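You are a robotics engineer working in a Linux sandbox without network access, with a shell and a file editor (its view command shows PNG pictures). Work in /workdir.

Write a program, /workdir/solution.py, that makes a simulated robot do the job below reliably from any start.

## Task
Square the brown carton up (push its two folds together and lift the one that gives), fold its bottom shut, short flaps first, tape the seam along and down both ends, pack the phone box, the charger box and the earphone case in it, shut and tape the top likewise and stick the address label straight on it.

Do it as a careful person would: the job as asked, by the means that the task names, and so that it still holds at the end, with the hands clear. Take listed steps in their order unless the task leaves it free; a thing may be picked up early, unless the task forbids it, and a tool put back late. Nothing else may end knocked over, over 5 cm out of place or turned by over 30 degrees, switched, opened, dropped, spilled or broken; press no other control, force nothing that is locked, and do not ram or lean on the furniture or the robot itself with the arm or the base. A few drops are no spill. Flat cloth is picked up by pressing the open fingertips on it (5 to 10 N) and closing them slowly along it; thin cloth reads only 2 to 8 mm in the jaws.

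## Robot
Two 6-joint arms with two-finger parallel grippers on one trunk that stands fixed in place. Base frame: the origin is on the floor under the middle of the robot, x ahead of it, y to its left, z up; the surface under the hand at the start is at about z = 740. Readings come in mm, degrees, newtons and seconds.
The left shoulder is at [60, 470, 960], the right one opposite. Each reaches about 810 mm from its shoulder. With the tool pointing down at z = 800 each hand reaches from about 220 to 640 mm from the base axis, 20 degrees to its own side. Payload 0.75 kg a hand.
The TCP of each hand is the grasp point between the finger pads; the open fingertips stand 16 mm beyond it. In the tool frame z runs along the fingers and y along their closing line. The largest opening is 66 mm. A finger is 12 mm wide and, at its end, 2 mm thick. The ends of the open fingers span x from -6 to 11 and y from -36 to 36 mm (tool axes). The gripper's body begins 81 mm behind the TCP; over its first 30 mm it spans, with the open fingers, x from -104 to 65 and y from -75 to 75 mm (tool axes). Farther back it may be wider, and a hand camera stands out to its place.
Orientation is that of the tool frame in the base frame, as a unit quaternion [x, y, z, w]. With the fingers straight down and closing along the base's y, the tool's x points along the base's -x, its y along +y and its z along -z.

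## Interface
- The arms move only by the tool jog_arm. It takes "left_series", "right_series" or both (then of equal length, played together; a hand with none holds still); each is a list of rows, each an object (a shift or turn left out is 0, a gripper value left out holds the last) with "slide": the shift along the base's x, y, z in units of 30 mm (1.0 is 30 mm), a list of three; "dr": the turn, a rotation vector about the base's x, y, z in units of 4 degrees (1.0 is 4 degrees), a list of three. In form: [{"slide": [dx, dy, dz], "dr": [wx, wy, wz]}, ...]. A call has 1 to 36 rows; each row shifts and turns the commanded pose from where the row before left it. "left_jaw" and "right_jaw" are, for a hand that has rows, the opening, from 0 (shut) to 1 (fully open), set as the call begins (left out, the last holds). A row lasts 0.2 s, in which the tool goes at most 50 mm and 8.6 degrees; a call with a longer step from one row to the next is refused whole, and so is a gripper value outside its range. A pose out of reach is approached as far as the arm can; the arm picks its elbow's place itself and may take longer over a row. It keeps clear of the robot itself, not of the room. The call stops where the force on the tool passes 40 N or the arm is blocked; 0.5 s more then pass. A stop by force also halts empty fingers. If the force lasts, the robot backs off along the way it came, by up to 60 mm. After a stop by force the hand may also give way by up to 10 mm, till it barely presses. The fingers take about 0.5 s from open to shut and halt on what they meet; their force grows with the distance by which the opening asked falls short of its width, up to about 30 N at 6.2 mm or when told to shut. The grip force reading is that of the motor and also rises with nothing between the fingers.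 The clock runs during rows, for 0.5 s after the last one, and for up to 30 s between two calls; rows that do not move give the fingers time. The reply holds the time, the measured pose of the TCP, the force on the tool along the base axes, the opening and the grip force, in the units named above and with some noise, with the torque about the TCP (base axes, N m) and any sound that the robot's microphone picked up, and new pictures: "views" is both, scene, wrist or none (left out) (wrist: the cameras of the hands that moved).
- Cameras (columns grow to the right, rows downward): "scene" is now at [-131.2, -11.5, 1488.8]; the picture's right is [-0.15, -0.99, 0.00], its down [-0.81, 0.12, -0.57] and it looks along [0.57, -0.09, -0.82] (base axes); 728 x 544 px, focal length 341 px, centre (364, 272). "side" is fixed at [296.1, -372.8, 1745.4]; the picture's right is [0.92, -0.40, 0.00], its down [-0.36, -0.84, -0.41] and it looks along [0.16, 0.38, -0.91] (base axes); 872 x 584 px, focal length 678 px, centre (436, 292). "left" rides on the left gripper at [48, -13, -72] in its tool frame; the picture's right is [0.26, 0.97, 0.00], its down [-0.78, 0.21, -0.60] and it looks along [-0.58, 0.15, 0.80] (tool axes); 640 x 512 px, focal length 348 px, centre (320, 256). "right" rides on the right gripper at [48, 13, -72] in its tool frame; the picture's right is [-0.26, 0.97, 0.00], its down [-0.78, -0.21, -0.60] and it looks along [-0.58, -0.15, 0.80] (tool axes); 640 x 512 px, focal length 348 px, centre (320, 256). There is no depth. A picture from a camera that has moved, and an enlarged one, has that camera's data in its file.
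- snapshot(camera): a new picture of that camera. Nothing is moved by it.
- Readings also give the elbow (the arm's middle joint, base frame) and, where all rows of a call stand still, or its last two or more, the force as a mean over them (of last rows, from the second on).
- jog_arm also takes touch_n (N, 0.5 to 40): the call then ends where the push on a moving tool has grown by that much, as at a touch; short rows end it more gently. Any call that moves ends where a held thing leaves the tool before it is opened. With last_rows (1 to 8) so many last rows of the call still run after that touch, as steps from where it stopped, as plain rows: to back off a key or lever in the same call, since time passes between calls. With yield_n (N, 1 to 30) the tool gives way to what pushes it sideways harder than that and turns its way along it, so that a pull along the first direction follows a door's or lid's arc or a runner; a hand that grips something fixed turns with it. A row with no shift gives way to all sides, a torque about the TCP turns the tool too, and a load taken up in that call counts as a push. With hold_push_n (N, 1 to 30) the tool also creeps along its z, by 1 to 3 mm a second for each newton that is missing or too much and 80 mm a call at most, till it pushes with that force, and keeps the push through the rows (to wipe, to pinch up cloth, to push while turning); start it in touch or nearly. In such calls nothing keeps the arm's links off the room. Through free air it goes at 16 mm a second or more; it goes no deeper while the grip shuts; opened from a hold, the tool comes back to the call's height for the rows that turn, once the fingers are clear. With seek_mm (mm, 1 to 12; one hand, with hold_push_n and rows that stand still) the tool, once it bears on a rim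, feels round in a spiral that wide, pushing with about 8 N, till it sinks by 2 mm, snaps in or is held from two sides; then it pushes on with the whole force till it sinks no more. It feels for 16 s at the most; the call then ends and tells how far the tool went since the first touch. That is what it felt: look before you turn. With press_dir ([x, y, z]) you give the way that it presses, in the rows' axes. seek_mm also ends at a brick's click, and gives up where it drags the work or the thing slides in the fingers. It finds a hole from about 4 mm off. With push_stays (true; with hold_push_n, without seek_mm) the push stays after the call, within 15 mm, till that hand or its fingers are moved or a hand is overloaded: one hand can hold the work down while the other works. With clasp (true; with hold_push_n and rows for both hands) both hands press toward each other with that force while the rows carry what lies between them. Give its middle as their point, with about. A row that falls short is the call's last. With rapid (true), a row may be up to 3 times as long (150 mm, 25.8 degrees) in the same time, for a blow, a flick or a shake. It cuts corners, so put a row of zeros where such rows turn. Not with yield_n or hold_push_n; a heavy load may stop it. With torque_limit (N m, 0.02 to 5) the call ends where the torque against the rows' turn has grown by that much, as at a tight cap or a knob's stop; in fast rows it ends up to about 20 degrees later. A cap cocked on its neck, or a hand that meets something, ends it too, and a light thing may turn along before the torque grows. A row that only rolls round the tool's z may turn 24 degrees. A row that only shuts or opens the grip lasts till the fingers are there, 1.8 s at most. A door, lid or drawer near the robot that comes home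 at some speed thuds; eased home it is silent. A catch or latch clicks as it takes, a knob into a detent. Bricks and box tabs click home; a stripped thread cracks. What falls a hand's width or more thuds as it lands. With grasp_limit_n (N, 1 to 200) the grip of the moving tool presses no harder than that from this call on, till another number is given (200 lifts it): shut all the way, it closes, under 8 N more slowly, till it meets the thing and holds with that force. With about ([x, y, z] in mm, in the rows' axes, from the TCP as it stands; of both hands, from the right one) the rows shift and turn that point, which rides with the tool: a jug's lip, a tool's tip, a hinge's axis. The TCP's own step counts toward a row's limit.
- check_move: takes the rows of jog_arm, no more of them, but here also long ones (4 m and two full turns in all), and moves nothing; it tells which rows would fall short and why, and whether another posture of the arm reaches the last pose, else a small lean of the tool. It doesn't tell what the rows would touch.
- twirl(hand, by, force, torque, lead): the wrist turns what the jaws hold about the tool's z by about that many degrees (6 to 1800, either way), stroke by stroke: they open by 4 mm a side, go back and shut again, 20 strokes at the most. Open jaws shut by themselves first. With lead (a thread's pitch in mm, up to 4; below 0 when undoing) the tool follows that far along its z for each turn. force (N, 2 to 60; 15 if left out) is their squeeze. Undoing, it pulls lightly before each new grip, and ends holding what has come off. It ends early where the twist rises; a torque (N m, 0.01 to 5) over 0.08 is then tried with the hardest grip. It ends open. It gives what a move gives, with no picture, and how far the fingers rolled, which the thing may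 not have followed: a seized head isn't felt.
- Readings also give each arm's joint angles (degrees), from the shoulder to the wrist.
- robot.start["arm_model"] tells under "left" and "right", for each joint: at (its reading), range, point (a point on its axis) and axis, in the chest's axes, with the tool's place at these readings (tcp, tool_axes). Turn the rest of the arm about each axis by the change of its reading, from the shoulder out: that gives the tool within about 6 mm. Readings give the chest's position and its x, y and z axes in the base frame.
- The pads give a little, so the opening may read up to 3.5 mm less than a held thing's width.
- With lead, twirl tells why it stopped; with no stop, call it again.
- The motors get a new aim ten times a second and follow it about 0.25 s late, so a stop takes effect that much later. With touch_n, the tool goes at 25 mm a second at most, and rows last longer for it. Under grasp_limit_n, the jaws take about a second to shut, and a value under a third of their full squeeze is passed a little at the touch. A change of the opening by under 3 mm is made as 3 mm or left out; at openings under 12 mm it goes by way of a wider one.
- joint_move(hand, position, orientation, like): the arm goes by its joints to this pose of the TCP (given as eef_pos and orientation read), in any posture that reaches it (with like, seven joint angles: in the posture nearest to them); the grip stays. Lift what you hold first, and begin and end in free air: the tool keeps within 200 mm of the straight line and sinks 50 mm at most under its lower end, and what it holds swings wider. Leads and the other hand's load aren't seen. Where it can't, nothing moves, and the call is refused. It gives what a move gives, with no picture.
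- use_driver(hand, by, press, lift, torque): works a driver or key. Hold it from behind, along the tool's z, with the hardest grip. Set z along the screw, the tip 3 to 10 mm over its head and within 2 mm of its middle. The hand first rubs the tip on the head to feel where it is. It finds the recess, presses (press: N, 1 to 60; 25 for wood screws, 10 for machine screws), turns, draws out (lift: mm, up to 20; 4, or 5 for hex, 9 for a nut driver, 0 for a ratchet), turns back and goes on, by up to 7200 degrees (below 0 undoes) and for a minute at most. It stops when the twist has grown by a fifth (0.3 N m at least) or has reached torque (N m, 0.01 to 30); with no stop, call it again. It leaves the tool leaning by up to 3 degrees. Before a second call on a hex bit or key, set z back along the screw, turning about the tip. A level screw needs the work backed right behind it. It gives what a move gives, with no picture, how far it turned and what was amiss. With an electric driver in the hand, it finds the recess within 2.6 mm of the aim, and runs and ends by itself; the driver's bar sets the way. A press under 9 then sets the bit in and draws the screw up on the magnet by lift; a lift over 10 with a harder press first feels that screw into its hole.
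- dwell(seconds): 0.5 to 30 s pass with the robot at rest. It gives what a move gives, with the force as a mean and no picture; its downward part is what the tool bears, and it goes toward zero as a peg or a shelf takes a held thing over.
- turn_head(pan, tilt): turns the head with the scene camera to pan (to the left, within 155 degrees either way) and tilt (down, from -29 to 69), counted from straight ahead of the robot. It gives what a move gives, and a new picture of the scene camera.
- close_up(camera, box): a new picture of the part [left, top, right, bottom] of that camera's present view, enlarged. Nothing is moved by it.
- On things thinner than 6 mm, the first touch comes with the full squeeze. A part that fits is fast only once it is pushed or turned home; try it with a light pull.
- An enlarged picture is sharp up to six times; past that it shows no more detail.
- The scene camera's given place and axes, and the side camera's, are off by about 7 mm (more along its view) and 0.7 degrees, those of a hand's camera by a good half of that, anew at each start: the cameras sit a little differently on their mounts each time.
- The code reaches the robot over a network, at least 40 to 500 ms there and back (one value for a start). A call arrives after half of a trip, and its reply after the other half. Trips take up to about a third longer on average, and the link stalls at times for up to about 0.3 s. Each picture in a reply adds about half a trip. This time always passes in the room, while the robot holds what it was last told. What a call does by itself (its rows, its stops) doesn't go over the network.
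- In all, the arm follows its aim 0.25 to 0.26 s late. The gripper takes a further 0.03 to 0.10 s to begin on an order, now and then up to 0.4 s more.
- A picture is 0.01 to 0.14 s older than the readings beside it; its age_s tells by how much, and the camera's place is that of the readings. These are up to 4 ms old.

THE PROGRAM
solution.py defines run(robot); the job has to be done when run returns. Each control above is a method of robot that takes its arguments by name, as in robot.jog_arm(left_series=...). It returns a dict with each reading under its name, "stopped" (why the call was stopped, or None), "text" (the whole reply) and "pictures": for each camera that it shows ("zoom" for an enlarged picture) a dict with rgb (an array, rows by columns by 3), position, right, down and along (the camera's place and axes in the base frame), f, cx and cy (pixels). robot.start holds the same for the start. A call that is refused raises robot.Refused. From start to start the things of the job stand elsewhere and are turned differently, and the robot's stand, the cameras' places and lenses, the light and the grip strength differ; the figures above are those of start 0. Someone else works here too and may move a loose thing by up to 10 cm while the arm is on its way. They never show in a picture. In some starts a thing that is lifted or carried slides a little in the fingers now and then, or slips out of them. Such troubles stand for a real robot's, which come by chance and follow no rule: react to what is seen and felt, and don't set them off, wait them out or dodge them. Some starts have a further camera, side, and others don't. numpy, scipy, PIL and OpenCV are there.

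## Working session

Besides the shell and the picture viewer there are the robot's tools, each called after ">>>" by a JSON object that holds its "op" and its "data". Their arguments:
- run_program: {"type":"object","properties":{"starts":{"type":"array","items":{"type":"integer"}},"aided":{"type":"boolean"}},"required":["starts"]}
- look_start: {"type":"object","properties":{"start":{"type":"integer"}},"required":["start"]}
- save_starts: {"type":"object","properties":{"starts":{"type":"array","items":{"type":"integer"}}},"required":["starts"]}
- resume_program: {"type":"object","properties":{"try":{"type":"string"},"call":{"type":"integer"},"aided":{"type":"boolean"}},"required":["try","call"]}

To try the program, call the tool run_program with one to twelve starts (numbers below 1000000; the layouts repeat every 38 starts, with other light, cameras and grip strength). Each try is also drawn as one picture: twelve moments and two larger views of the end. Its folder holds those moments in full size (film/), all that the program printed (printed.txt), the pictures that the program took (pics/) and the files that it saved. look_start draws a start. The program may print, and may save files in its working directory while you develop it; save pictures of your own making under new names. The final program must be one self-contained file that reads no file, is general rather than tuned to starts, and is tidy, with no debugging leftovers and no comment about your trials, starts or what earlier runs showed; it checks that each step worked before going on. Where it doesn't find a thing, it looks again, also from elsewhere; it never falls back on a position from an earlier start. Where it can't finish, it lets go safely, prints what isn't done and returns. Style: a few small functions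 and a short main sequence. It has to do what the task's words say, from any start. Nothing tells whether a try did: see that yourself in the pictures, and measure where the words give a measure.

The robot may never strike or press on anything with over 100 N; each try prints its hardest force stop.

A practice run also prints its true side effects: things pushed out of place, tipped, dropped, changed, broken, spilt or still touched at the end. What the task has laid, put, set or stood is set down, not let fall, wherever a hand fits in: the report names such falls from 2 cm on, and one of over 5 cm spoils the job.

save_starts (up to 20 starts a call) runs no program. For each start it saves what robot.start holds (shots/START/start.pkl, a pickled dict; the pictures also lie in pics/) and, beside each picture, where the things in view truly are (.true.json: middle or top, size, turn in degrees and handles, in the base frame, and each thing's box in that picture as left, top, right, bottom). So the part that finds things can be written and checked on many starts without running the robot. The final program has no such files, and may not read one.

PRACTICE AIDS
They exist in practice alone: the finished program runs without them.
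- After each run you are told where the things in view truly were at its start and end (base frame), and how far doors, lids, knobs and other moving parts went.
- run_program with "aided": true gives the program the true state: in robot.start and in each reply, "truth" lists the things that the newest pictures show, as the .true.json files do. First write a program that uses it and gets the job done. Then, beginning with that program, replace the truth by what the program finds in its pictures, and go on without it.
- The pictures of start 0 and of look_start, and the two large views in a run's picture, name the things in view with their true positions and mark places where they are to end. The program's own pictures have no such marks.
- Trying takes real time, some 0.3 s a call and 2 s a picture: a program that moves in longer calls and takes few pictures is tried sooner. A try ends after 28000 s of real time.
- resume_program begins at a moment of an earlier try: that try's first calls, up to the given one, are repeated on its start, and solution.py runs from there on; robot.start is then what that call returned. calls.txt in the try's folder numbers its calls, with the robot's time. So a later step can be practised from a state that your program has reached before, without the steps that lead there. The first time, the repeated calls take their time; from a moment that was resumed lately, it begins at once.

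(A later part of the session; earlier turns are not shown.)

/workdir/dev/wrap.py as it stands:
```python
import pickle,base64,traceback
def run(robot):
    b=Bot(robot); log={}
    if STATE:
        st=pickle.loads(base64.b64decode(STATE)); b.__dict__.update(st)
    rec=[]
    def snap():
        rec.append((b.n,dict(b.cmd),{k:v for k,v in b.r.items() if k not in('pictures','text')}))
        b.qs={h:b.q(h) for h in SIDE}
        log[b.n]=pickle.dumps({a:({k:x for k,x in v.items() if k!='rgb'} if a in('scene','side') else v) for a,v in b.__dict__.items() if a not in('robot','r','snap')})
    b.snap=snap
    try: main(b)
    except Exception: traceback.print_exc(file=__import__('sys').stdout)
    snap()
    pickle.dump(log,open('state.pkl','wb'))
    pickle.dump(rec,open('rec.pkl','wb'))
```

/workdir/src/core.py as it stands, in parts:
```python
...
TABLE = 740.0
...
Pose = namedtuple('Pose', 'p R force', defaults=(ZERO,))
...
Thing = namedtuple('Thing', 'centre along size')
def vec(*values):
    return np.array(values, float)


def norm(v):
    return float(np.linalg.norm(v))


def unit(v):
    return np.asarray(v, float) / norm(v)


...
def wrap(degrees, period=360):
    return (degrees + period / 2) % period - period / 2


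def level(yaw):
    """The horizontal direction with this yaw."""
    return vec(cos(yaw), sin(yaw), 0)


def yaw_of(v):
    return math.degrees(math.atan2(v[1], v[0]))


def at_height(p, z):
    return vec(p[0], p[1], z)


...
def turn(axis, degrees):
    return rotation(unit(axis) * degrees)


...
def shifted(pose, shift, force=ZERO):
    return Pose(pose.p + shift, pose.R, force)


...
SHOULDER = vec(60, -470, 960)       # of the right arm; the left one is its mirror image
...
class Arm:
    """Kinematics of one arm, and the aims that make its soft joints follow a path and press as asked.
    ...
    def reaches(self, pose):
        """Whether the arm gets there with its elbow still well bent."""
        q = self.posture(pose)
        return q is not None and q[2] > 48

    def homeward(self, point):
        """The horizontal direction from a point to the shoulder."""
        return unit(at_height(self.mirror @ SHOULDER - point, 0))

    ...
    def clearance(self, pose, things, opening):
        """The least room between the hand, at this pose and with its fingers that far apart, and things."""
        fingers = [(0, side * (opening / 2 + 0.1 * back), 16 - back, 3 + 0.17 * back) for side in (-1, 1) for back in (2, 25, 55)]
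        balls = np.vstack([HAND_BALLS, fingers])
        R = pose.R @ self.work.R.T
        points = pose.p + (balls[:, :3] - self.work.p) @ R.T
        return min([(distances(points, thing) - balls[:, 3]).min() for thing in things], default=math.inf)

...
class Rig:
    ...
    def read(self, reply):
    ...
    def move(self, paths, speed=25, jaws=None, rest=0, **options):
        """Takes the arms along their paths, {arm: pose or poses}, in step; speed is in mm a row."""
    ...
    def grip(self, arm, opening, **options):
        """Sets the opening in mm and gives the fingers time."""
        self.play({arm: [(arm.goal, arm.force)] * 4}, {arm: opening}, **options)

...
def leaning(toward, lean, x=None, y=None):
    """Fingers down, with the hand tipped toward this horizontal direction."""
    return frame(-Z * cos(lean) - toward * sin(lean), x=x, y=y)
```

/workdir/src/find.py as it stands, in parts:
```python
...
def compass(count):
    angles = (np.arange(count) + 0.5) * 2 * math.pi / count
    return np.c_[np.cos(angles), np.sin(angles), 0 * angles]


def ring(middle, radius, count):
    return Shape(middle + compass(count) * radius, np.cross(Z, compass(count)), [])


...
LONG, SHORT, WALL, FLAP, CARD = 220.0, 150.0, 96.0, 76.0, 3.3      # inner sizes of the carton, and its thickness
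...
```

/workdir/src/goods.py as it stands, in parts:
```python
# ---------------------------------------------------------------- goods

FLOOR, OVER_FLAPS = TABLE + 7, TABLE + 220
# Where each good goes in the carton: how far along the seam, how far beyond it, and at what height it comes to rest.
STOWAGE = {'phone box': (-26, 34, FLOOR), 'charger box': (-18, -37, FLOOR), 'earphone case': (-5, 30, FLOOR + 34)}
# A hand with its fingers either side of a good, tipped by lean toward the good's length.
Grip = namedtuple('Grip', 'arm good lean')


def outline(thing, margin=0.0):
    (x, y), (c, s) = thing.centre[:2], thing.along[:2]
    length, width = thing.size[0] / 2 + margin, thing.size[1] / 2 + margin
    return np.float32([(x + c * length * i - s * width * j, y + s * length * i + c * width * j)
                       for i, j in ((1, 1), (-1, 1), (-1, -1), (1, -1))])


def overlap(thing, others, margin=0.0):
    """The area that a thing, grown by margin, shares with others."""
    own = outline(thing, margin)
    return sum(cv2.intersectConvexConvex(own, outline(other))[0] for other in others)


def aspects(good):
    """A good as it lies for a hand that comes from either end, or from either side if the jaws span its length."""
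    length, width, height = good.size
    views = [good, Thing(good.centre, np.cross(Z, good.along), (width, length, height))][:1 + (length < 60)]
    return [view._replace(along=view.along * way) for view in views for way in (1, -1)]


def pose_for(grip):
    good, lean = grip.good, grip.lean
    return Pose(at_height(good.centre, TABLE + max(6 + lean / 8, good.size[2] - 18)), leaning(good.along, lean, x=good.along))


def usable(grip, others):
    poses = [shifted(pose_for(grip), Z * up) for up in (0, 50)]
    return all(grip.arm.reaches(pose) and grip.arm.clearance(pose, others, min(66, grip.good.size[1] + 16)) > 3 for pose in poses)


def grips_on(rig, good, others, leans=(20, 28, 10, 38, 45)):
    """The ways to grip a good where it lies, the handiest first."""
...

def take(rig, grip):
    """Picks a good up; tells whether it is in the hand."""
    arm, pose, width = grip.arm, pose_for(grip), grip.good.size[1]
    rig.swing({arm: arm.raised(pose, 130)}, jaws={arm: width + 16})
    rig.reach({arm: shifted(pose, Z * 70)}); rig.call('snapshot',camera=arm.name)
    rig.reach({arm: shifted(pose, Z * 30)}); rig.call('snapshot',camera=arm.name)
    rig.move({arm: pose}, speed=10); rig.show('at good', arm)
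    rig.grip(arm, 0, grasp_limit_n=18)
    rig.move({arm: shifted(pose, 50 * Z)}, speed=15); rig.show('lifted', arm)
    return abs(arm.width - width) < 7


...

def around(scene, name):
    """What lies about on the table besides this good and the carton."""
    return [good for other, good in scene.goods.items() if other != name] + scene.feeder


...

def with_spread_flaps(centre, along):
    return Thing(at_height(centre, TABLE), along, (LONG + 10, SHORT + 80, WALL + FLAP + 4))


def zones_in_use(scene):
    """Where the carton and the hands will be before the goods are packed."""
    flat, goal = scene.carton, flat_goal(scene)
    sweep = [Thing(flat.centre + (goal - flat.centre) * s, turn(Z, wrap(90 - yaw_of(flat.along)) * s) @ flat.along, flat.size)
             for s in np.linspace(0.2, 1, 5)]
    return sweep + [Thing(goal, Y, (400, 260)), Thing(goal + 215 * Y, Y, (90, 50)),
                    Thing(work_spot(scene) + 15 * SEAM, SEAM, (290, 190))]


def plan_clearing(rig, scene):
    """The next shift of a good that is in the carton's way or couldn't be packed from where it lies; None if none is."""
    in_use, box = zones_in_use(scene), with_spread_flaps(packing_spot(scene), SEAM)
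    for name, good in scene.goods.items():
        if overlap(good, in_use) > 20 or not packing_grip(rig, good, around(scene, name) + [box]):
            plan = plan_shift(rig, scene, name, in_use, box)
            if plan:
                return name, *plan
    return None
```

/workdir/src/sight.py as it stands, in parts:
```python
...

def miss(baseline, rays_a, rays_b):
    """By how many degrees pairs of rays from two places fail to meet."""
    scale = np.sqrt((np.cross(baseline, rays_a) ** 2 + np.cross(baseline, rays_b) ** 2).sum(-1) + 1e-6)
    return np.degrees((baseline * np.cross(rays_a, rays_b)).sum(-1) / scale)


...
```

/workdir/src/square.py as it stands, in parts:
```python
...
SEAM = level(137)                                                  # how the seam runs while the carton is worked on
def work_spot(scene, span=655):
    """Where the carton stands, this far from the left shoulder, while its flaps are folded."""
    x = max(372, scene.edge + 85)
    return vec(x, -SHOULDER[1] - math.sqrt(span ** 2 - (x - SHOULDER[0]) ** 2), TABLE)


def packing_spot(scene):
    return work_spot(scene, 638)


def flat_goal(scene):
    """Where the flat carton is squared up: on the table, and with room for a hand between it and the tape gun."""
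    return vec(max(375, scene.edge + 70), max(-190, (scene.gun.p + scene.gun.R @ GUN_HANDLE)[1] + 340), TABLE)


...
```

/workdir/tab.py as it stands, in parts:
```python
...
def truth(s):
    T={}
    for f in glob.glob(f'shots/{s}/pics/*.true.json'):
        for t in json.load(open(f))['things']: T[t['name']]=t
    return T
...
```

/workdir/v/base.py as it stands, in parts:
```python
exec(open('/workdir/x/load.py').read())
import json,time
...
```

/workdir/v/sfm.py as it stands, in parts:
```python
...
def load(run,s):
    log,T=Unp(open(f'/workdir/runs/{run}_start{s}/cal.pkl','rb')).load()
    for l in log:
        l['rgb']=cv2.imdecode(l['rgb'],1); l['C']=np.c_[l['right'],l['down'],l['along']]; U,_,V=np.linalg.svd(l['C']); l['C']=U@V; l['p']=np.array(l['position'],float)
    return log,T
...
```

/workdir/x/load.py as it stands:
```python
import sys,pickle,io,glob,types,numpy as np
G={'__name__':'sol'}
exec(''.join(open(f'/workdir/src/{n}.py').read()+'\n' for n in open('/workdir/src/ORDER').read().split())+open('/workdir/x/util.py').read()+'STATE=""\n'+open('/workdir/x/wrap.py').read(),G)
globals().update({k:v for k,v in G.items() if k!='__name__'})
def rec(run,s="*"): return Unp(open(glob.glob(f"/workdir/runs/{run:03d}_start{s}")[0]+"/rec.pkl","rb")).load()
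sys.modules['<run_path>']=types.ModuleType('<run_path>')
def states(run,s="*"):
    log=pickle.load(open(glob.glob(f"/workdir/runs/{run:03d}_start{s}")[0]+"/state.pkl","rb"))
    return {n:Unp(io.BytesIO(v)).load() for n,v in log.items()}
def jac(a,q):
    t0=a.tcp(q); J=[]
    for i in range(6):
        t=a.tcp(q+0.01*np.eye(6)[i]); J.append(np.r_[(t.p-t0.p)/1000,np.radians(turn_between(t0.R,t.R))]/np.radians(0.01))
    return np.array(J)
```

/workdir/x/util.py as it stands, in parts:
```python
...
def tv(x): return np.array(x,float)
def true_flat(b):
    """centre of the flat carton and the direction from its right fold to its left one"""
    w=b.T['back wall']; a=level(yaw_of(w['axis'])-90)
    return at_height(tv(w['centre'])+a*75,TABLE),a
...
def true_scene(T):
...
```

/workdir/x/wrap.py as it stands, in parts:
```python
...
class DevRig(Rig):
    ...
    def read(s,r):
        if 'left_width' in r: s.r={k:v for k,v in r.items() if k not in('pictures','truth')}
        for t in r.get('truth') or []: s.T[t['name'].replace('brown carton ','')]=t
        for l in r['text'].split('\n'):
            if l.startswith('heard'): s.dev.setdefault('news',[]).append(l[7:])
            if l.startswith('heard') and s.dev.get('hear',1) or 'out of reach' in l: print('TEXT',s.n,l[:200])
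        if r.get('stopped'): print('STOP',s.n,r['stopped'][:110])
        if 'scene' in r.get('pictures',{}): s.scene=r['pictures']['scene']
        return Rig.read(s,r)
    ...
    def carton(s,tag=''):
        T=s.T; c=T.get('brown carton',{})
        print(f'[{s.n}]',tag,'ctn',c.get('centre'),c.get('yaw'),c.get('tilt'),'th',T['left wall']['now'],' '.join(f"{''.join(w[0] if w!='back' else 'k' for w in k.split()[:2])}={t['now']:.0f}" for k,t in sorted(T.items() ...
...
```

View /workdir/tmp/a.png

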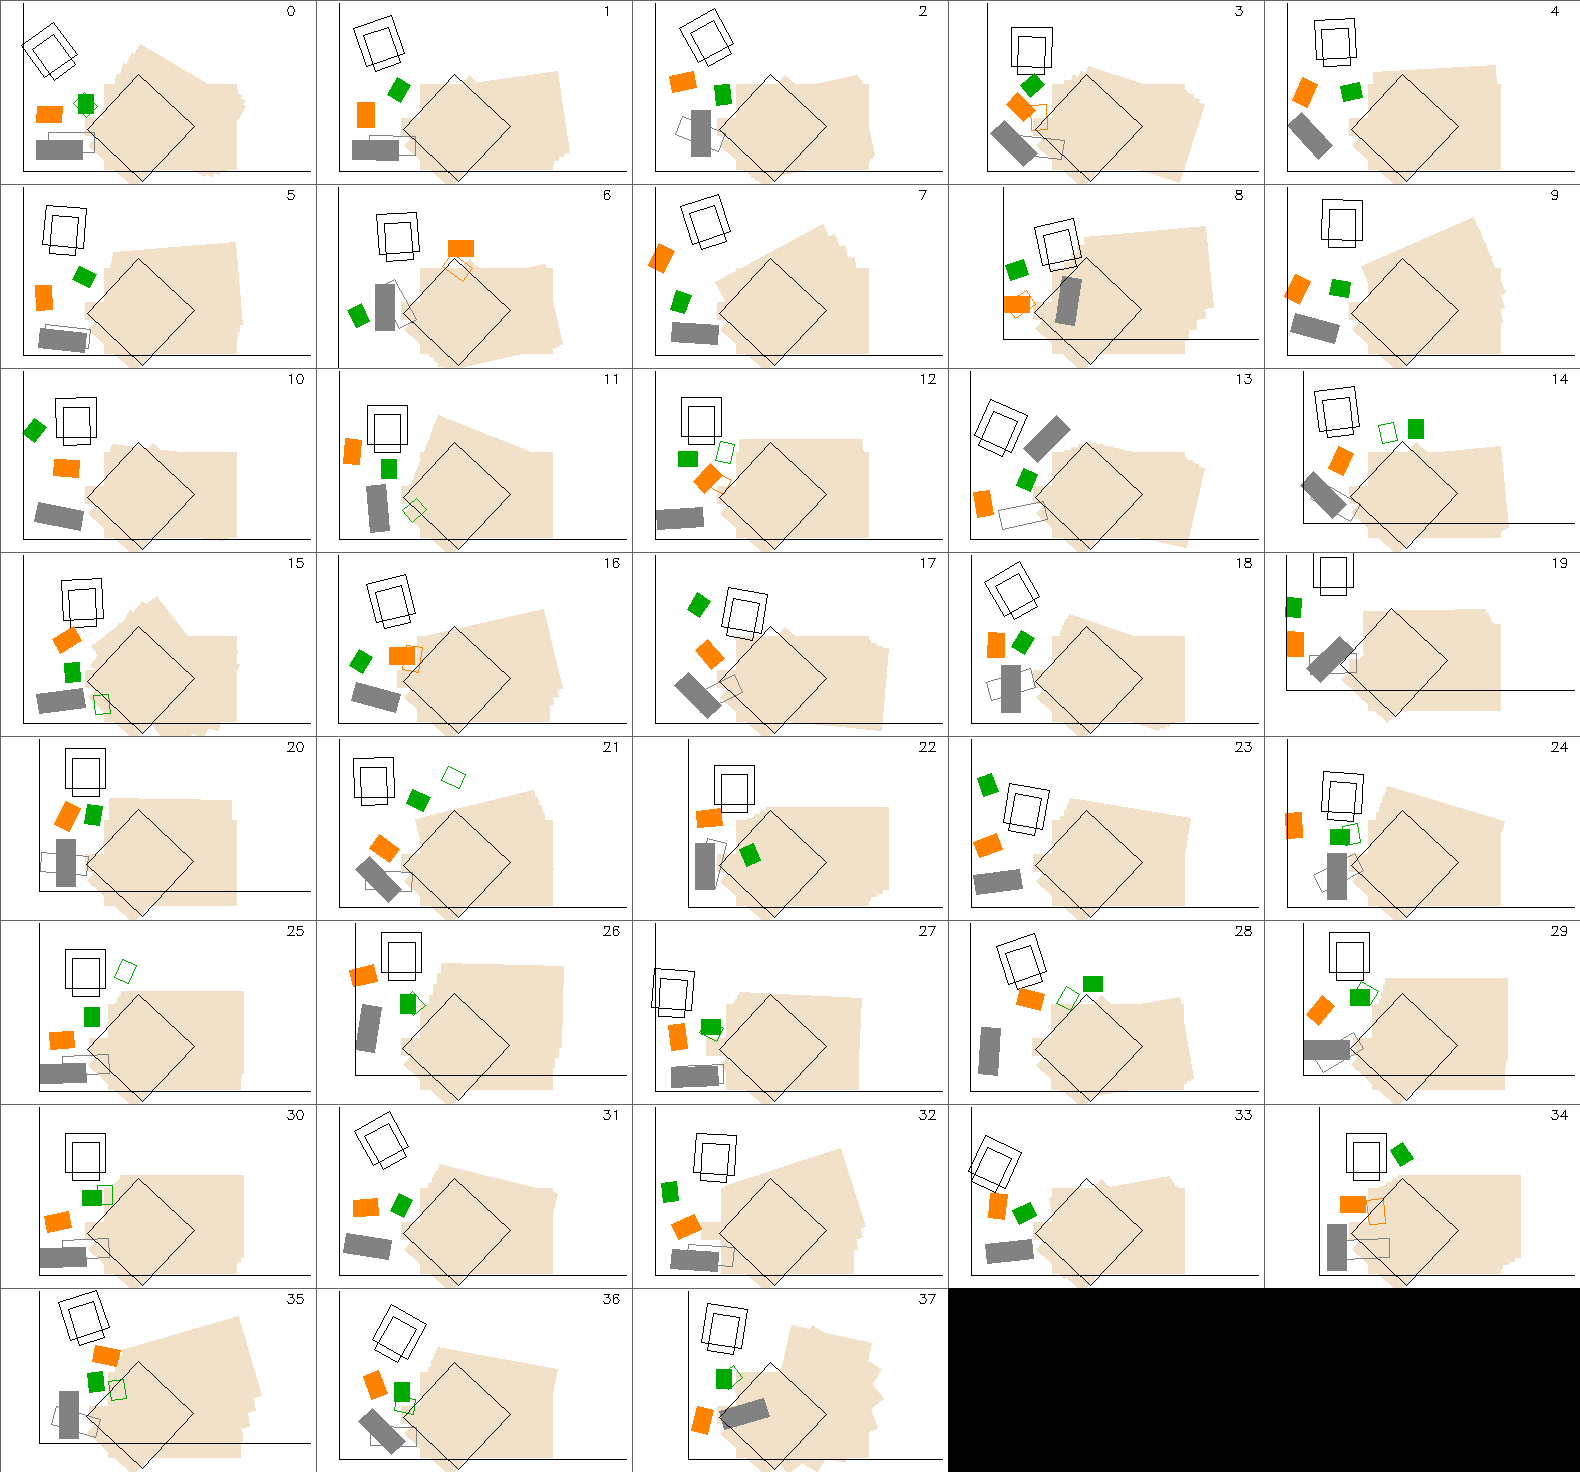

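```bash
cd /workdir; cp src/goods.py dev/goods_old.py; python3 - <<'E'
p='/workdir/src/goods.py'; s=open(p).read()
take=s[s.index('def take('):s.index('def around(')]
new='''# ---------------------------------------------------------------- goods

FLOOR, OVER_FLAPS = TABLE + 7, TABLE + 220
# Where each good goes in the carton: how far along the seam, how far beyond it, and at what height it comes to rest.
STOWAGE = {'phone box': (-26, 34, FLOOR), 'charger box': (-18, -37, FLOOR), 'earphone case': (-5, 30, FLOOR + 34)}
# A hand with its fingers either side of a good, tipped by lean toward the good's length and by slant about it.
Grip = namedtuple('Grip', 'arm good lean slant', defaults=(0,))


def gap(thing, others):
    """The least room on the table between a thing, which may be at many places, and others."""
    rooms = []
    for other in others:
        axes = np.array([way for along in (thing.along, other.along) for way in (along, np.cross(Z, along))])
        extents = np.abs(axes @ axes.T) @ vec(*thing.size[:2], *other.size[:2]) / 2
        rooms.append((np.abs((thing.centre - other.centre) @ axes.T) - extents).max(-1))
    return np.min(rooms, axis=0)


def aspects(good):
    """A good as it lies for a hand that comes from either end, or from either side if the jaws span its length."""
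    length, width, height = good.size
    turned = Thing(good.centre, np.cross(Z, good.along), (width, length, height))
    return [aspect._replace(along=aspect.along * way) for aspect in [good, turned][:1 + (length < 60)] for way in (1, -1)]


def pose_for(grip):
    good, lean = grip.good, grip.lean
    height = max(6 + lean / 8 + abs(grip.slant) / 2, good.size[2] - 18)
    return Pose(at_height(good.centre, TABLE + height), turn(good.along, grip.slant) @ leaning(good.along, lean, x=good.along))


def usable(grip, others):
    poses = [shifted(pose_for(grip), Z * up) for up in (0, 50)]
    return all(grip.arm.reaches(pose) and grip.arm.clearance(pose, others, min(66, grip.good.size[1] + 16)) > 3 for pose in poses)


def grips_on(rig, good, others, leans=(20, 28, 10, 38, 45), slants=(0, 10, -10, 16, -16)):
    """The ways to grip a good where it lies, the handiest first."""
    options = (Grip(arm, aspect, lean, slant) for slant in slants if good.size[1] < 55 or not slant
               for lean in leans for aspect in aspects(good) for arm in rig.arms if aspect.along @ arm.homeward(good.centre) > -0.4)
    return (grip for grip in options if usable(grip, others))


'''+take+'''def with_spread_flaps(centre, along):
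    return Thing(at_height(centre, TABLE), along, (LONG + 10, SHORT + 80, WALL + FLAP + 4))


def zones_in_use(scene):
    """Where the carton and the hands will be before the goods are packed."""
    flat, goal = scene.carton, flat_goal(scene)
    sweep = [Thing(flat.centre + (goal - flat.centre) * s, turn(Z, wrap(90 - yaw_of(flat.along)) * s) @ flat.along, flat.size)
             for s in np.linspace(0.2, 1, 5)]
    return sweep + [Thing(goal, Y, (400, 260)), Thing(goal + 215 * Y, Y, (90, 50)), Thing(work_spot(scene) + 15 * SEAM, SEAM, (290, 190))]


class Clearing:
    """Plans how to shift the goods out of the carton's way, to places from which they can be packed."""

    def __init__(self, rig, scene):
        self.rig, self.scene = rig, scene
        self.in_use, self.box = zones_in_use(scene), with_spread_flaps(packing_spot(scene), SEAM)
        self.spots = np.array([(x, y, TABLE) for x in np.arange(scene.edge + 30, 600, 10) for y in np.arange(-400, scene.mat, 10)])
        self.bounds = [Thing(vec(scene.edge - 500, 0, TABLE), X, (1000, 4000)), Thing(vec(0, scene.mat + 520, TABLE), X, (4000, 1000))]

    def packable(self, name, goods, leans=(28, 20, 38)):
        later = [goods[other] for other in list(STOWAGE)[list(STOWAGE).index(name) + 1:]]
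        return any(grips_on(self.rig, goods[name], later + self.scene.feeder + [self.box], leans, (0,)))

    def untidiness(self, goods):
        return sum(2 if gap(good, self.in_use) < -2 else not self.packable(name, goods) for name, good in goods.items())

    def shifts(self, name, goods):
        """Grips to take a good with and to put it down with: at the nearest free place, the foremost and the hindmost."""
        good, others = goods[name], [goods[other] for other in goods if other != name] + self.scene.feeder
        sources = list(islice(grips_on(self.rig, good, others + [self.scene.carton]), 8))
        places = []
        for along in (good.along, X, Y, level(45), level(135)):
            anywhere = Thing(self.spots, along, good.size)
            free = (gap(anywhere, self.in_use + self.bounds + [self.scene.carton]) > 7) & (gap(anywhere, others) > 15)
            places += [Thing(spot, along, good.size) for spot in self.spots[free]]
        for order in (lambda p: norm(p - good.centre), lambda p: p[0] - p[1] / 4, lambda p: -p[0] - p[1]):
            options = ((source, Grip(source.arm, aspect, source.lean), place)
                       for place in sorted(places if sources else [], key=lambda place: order(place.centre))
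                       if self.packable(name, {**goods, name: place}, (28, 20))
                       for source in sources for aspect in aspects(place) if aspect.size == source.good.size)
            yield from islice((option for option in options if usable(option[1], others + [self.scene.carton])), 1)

    def plan(self):
        """The fewest shifts, as (name, grip to take, grip to put down), that leave the goods as tidy as can be."""
        trials = [([], self.scene.goods)]
        best, least = [], math.inf
        for moves, goods in trials:
            untidiness = self.untidiness(goods)
            if untidiness < least:
                best, least = moves, untidiness
            if not least:
                break
            for name in goods.keys() - {move[0] for move in moves}:
                trials += [(moves + [(name, source, goal)], {**goods, name: place}) for source, goal, place in self.shifts(name, goods)]
        return best
'''
open(p,'w').write(new)
E
cat > tmp/park.py <<'E'
exec(open('/workdir/x/load.py').read())
sys.path.insert(0,'/workdir'); from tab import truth
import time
class R: left,right=arms=Arm('left'),Arm('right')
def outline(t): return np.array([t.centre+t.along*t.size[0]/2*i+np.cross(Z,t.along)*t.size[1]/2*j for i,j in((1,1),(-1,1),(-1,-1),(1,-1))])
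S=.33; W,H=int(960*S),int(560*S); tiles=[]
for s in map(int,sys.argv[1:]) if sys.argv[1:] else range(38):
    T={k.replace('brown carton ',''):v for k,v in truth(s).items()}
    if 'back wall' not in T:
        c=T['brown carton']; T['back wall']={'axis':level(c['yaw']-90),'centre':tv(c['centre'])+150*level(c['yaw'])}
    sc=true_scene(T); sc=sc._replace(edge=max(sc.edge-5,235),mat=sc.mat-5); use=zones_in_use(sc); im=np.full((H,W,3),255,np.uint8)
    px=lambda P:np.int32(np.c_[(340-P[:,1])*S,(760-P[:,0])*S])
    for u in use: cv2.fillPoly(im,[px(outline(u))],(200,225,240))
    for f in sc.feeder: cv2.polylines(im,[px(outline(f))],True,0)
    cols={'charger box':(0,130,255),'phone box':(130,130,130),'earphone case':(0,170,0)}
    for k,g in sc.goods.items(): cv2.polylines(im,[px(outline(g))],True,cols[k])
    log=[]; t0=time.time()
    for phase in(0,1):
        C=Clearing(R,sc)
        for k,a,c in C.plan():
            g=c.good; sc.goods[k]=g if g.size[0]>g.size[1] else Thing(g.centre,np.cross(Z,g.along),sc.goods[k].size); log.append(f'{k[0]}{a.arm.name[0].upper()}{a.lean}'+f'/{a.slant}'*bool(a.slant))
        log.append(f'|{C.untidiness(sc.goods) or ""}'); sc=sc._replace(carton=Thing(flat_goal(sc),Y,sc.carton.size))
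    for k,g in sc.goods.items(): cv2.fillPoly(im,[px(outline(g))],cols[k])
    print(s,*log,f'{time.time()-t0:.0f}s',end=' ;  ',flush=True)
    cv2.polylines(im,[px(np.array([[sc.edge,-600],[sc.edge,sc.mat],[750,sc.mat]]))],False,0); cv2.polylines(im,[px(outline(C.box))],True,0)
    cv2.putText(im,f'{s}',(W-30,15),0,.45,(0,0,0),1); im[0]=im[:,0]=100; tiles.append(im)
tiles+=[tiles[0]*0]*(-len(tiles)%5)
cv2.imwrite('/workdir/tmp/a.png',np.vstack([np.hstack(tiles[i:i+5]) for i in range(0,len(tiles),5)]))
E
timeout 570 python3 tmp/park.py 0 8 22 28 34 35 37 21 25 14
```

```text
0 eL20 pL20 | | 2s ;  8 cL20 pL20 | | 1s ;  22 eR20 pL20 | | 2s ;  28 cL10/-16 eR20 | | 5s ;  34 cL20 eR28 pL20 | | 19s ;  35 cL38/-16 eL20 pL20 | | 4s ;  37 eL20 pL20 | | 2s ;  21 eR45 pL20 | | 34s ;  25 eR45 pL20 | | 16s ;  14 eR38 pL20 | | 31s ;  
```

```bash
cd /workdir; python3 - <<'E'
p='/workdir/src/goods.py'; s=open(p).read()
s=s.replace("""        self.spots = np.array([(x, y, TABLE) for x in np.arange(scene.edge + 30, 600, 10) for y in np.arange(-400, scene.mat, 10)])""","""        self.spots = np.array([(x, y, TABLE) for x in np.arange(scene.edge + 30, 600, 10) for y in np.arange(-400, scene.mat, 10)
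                               if norm((x, -abs(y)) - SHOULDER[:2]) < 610])""")
s=s.replace("""    poses = [shifted(pose_for(grip), Z * up) for up in (0, 50)]
    return all(grip.arm.reaches(pose) and grip.arm.clearance(pose, others, min(66, grip.good.size[1] + 16)) > 3 for pose in poses)""","""    low = pose_for(grip)
    poses, opening = (low, shifted(low, 50 * Z)), min(66, grip.good.size[1] + 16)
    return all(map(grip.arm.reaches, poses)) and all(grip.arm.clearance(pose, others, opening) > 3 for pose in poses)""")
open(p,'w').write(s)
p='/workdir/src/core.py'; s=open(p).read()
s=s.replace('''def norm(v):
    return float(np.linalg.norm(v))
''','''def norm(v):
    return math.hypot(*v)


def cross(a, b):
    return vec(a[1] * b[2] - a[2] * b[1], a[2] * b[0] - a[0] * b[2], a[0] * b[1] - a[1] * b[0])
''')
open(p,'w').write(s)
import re,glob
for p in glob.glob('/workdir/src/*.py'):
    s=open(p).read(); out=[]
    for l in s.split('\n'):
        if not any(k in l for k in('baseline','compass(count))')): l=l.replace('np.cross(','cross(')
        out.append(l)
    open(p,'w').write('\n'.join(out))
E
timeout 570 python3 tmp/park.py
```

```text
0 eL20 pL20 | | 1s ;  1 pL20 | | 0s ;  2 pL20 | | 0s ;  3 pL20 cL20 | | 2s ;  4 | | 0s ;  5 pL20 | | 0s ;  6 pL20 cR20 | | 18s ;  7 | | 0s ;  8 eL20 cL20 pL20 | | 1s ;  9 | | 0s ;  10 | | 0s ;  11 eL20 | | 0s ;  12 eL28 cL20 | | 1s ;  13 pL20 | | 0s ;  14 eR38 pL20 | | 2s ;  15 eL20 | | 0s ;  16 cL20 | | 1s ;  17 pL20 | | 0s ;  18 pL20 | | 0s ;  19 pL20 | | 0s ;  20 pL20 | | 0s ;  21 eR45 pL20 | | 6s ;  22 eR20 pL20 | | 1s ;  23 | | 0s ;  24 eL20 pL20 | | 1s ;  25 eR45 pL20 | | 3s ;  26 eL20 | | 0s ;  27 eL20 pL20 | | 1s ;  28 eR20 cL10/-16 | | 1s ;  29 eL28 pL20 | | 0s ;  30 eL20 pL20 | | 1s ;  31 | | 0s ;  32 pL20 | | 0s ;  33 | |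 0s ;  34 eR28 pL20 cL20 | | 6s ;  35 eL20 pL20 cL38/-16 | | 2s ;  36 eL20 pL20 | | 1s ;  37 eL20 pL20 | | 0s ;  
```

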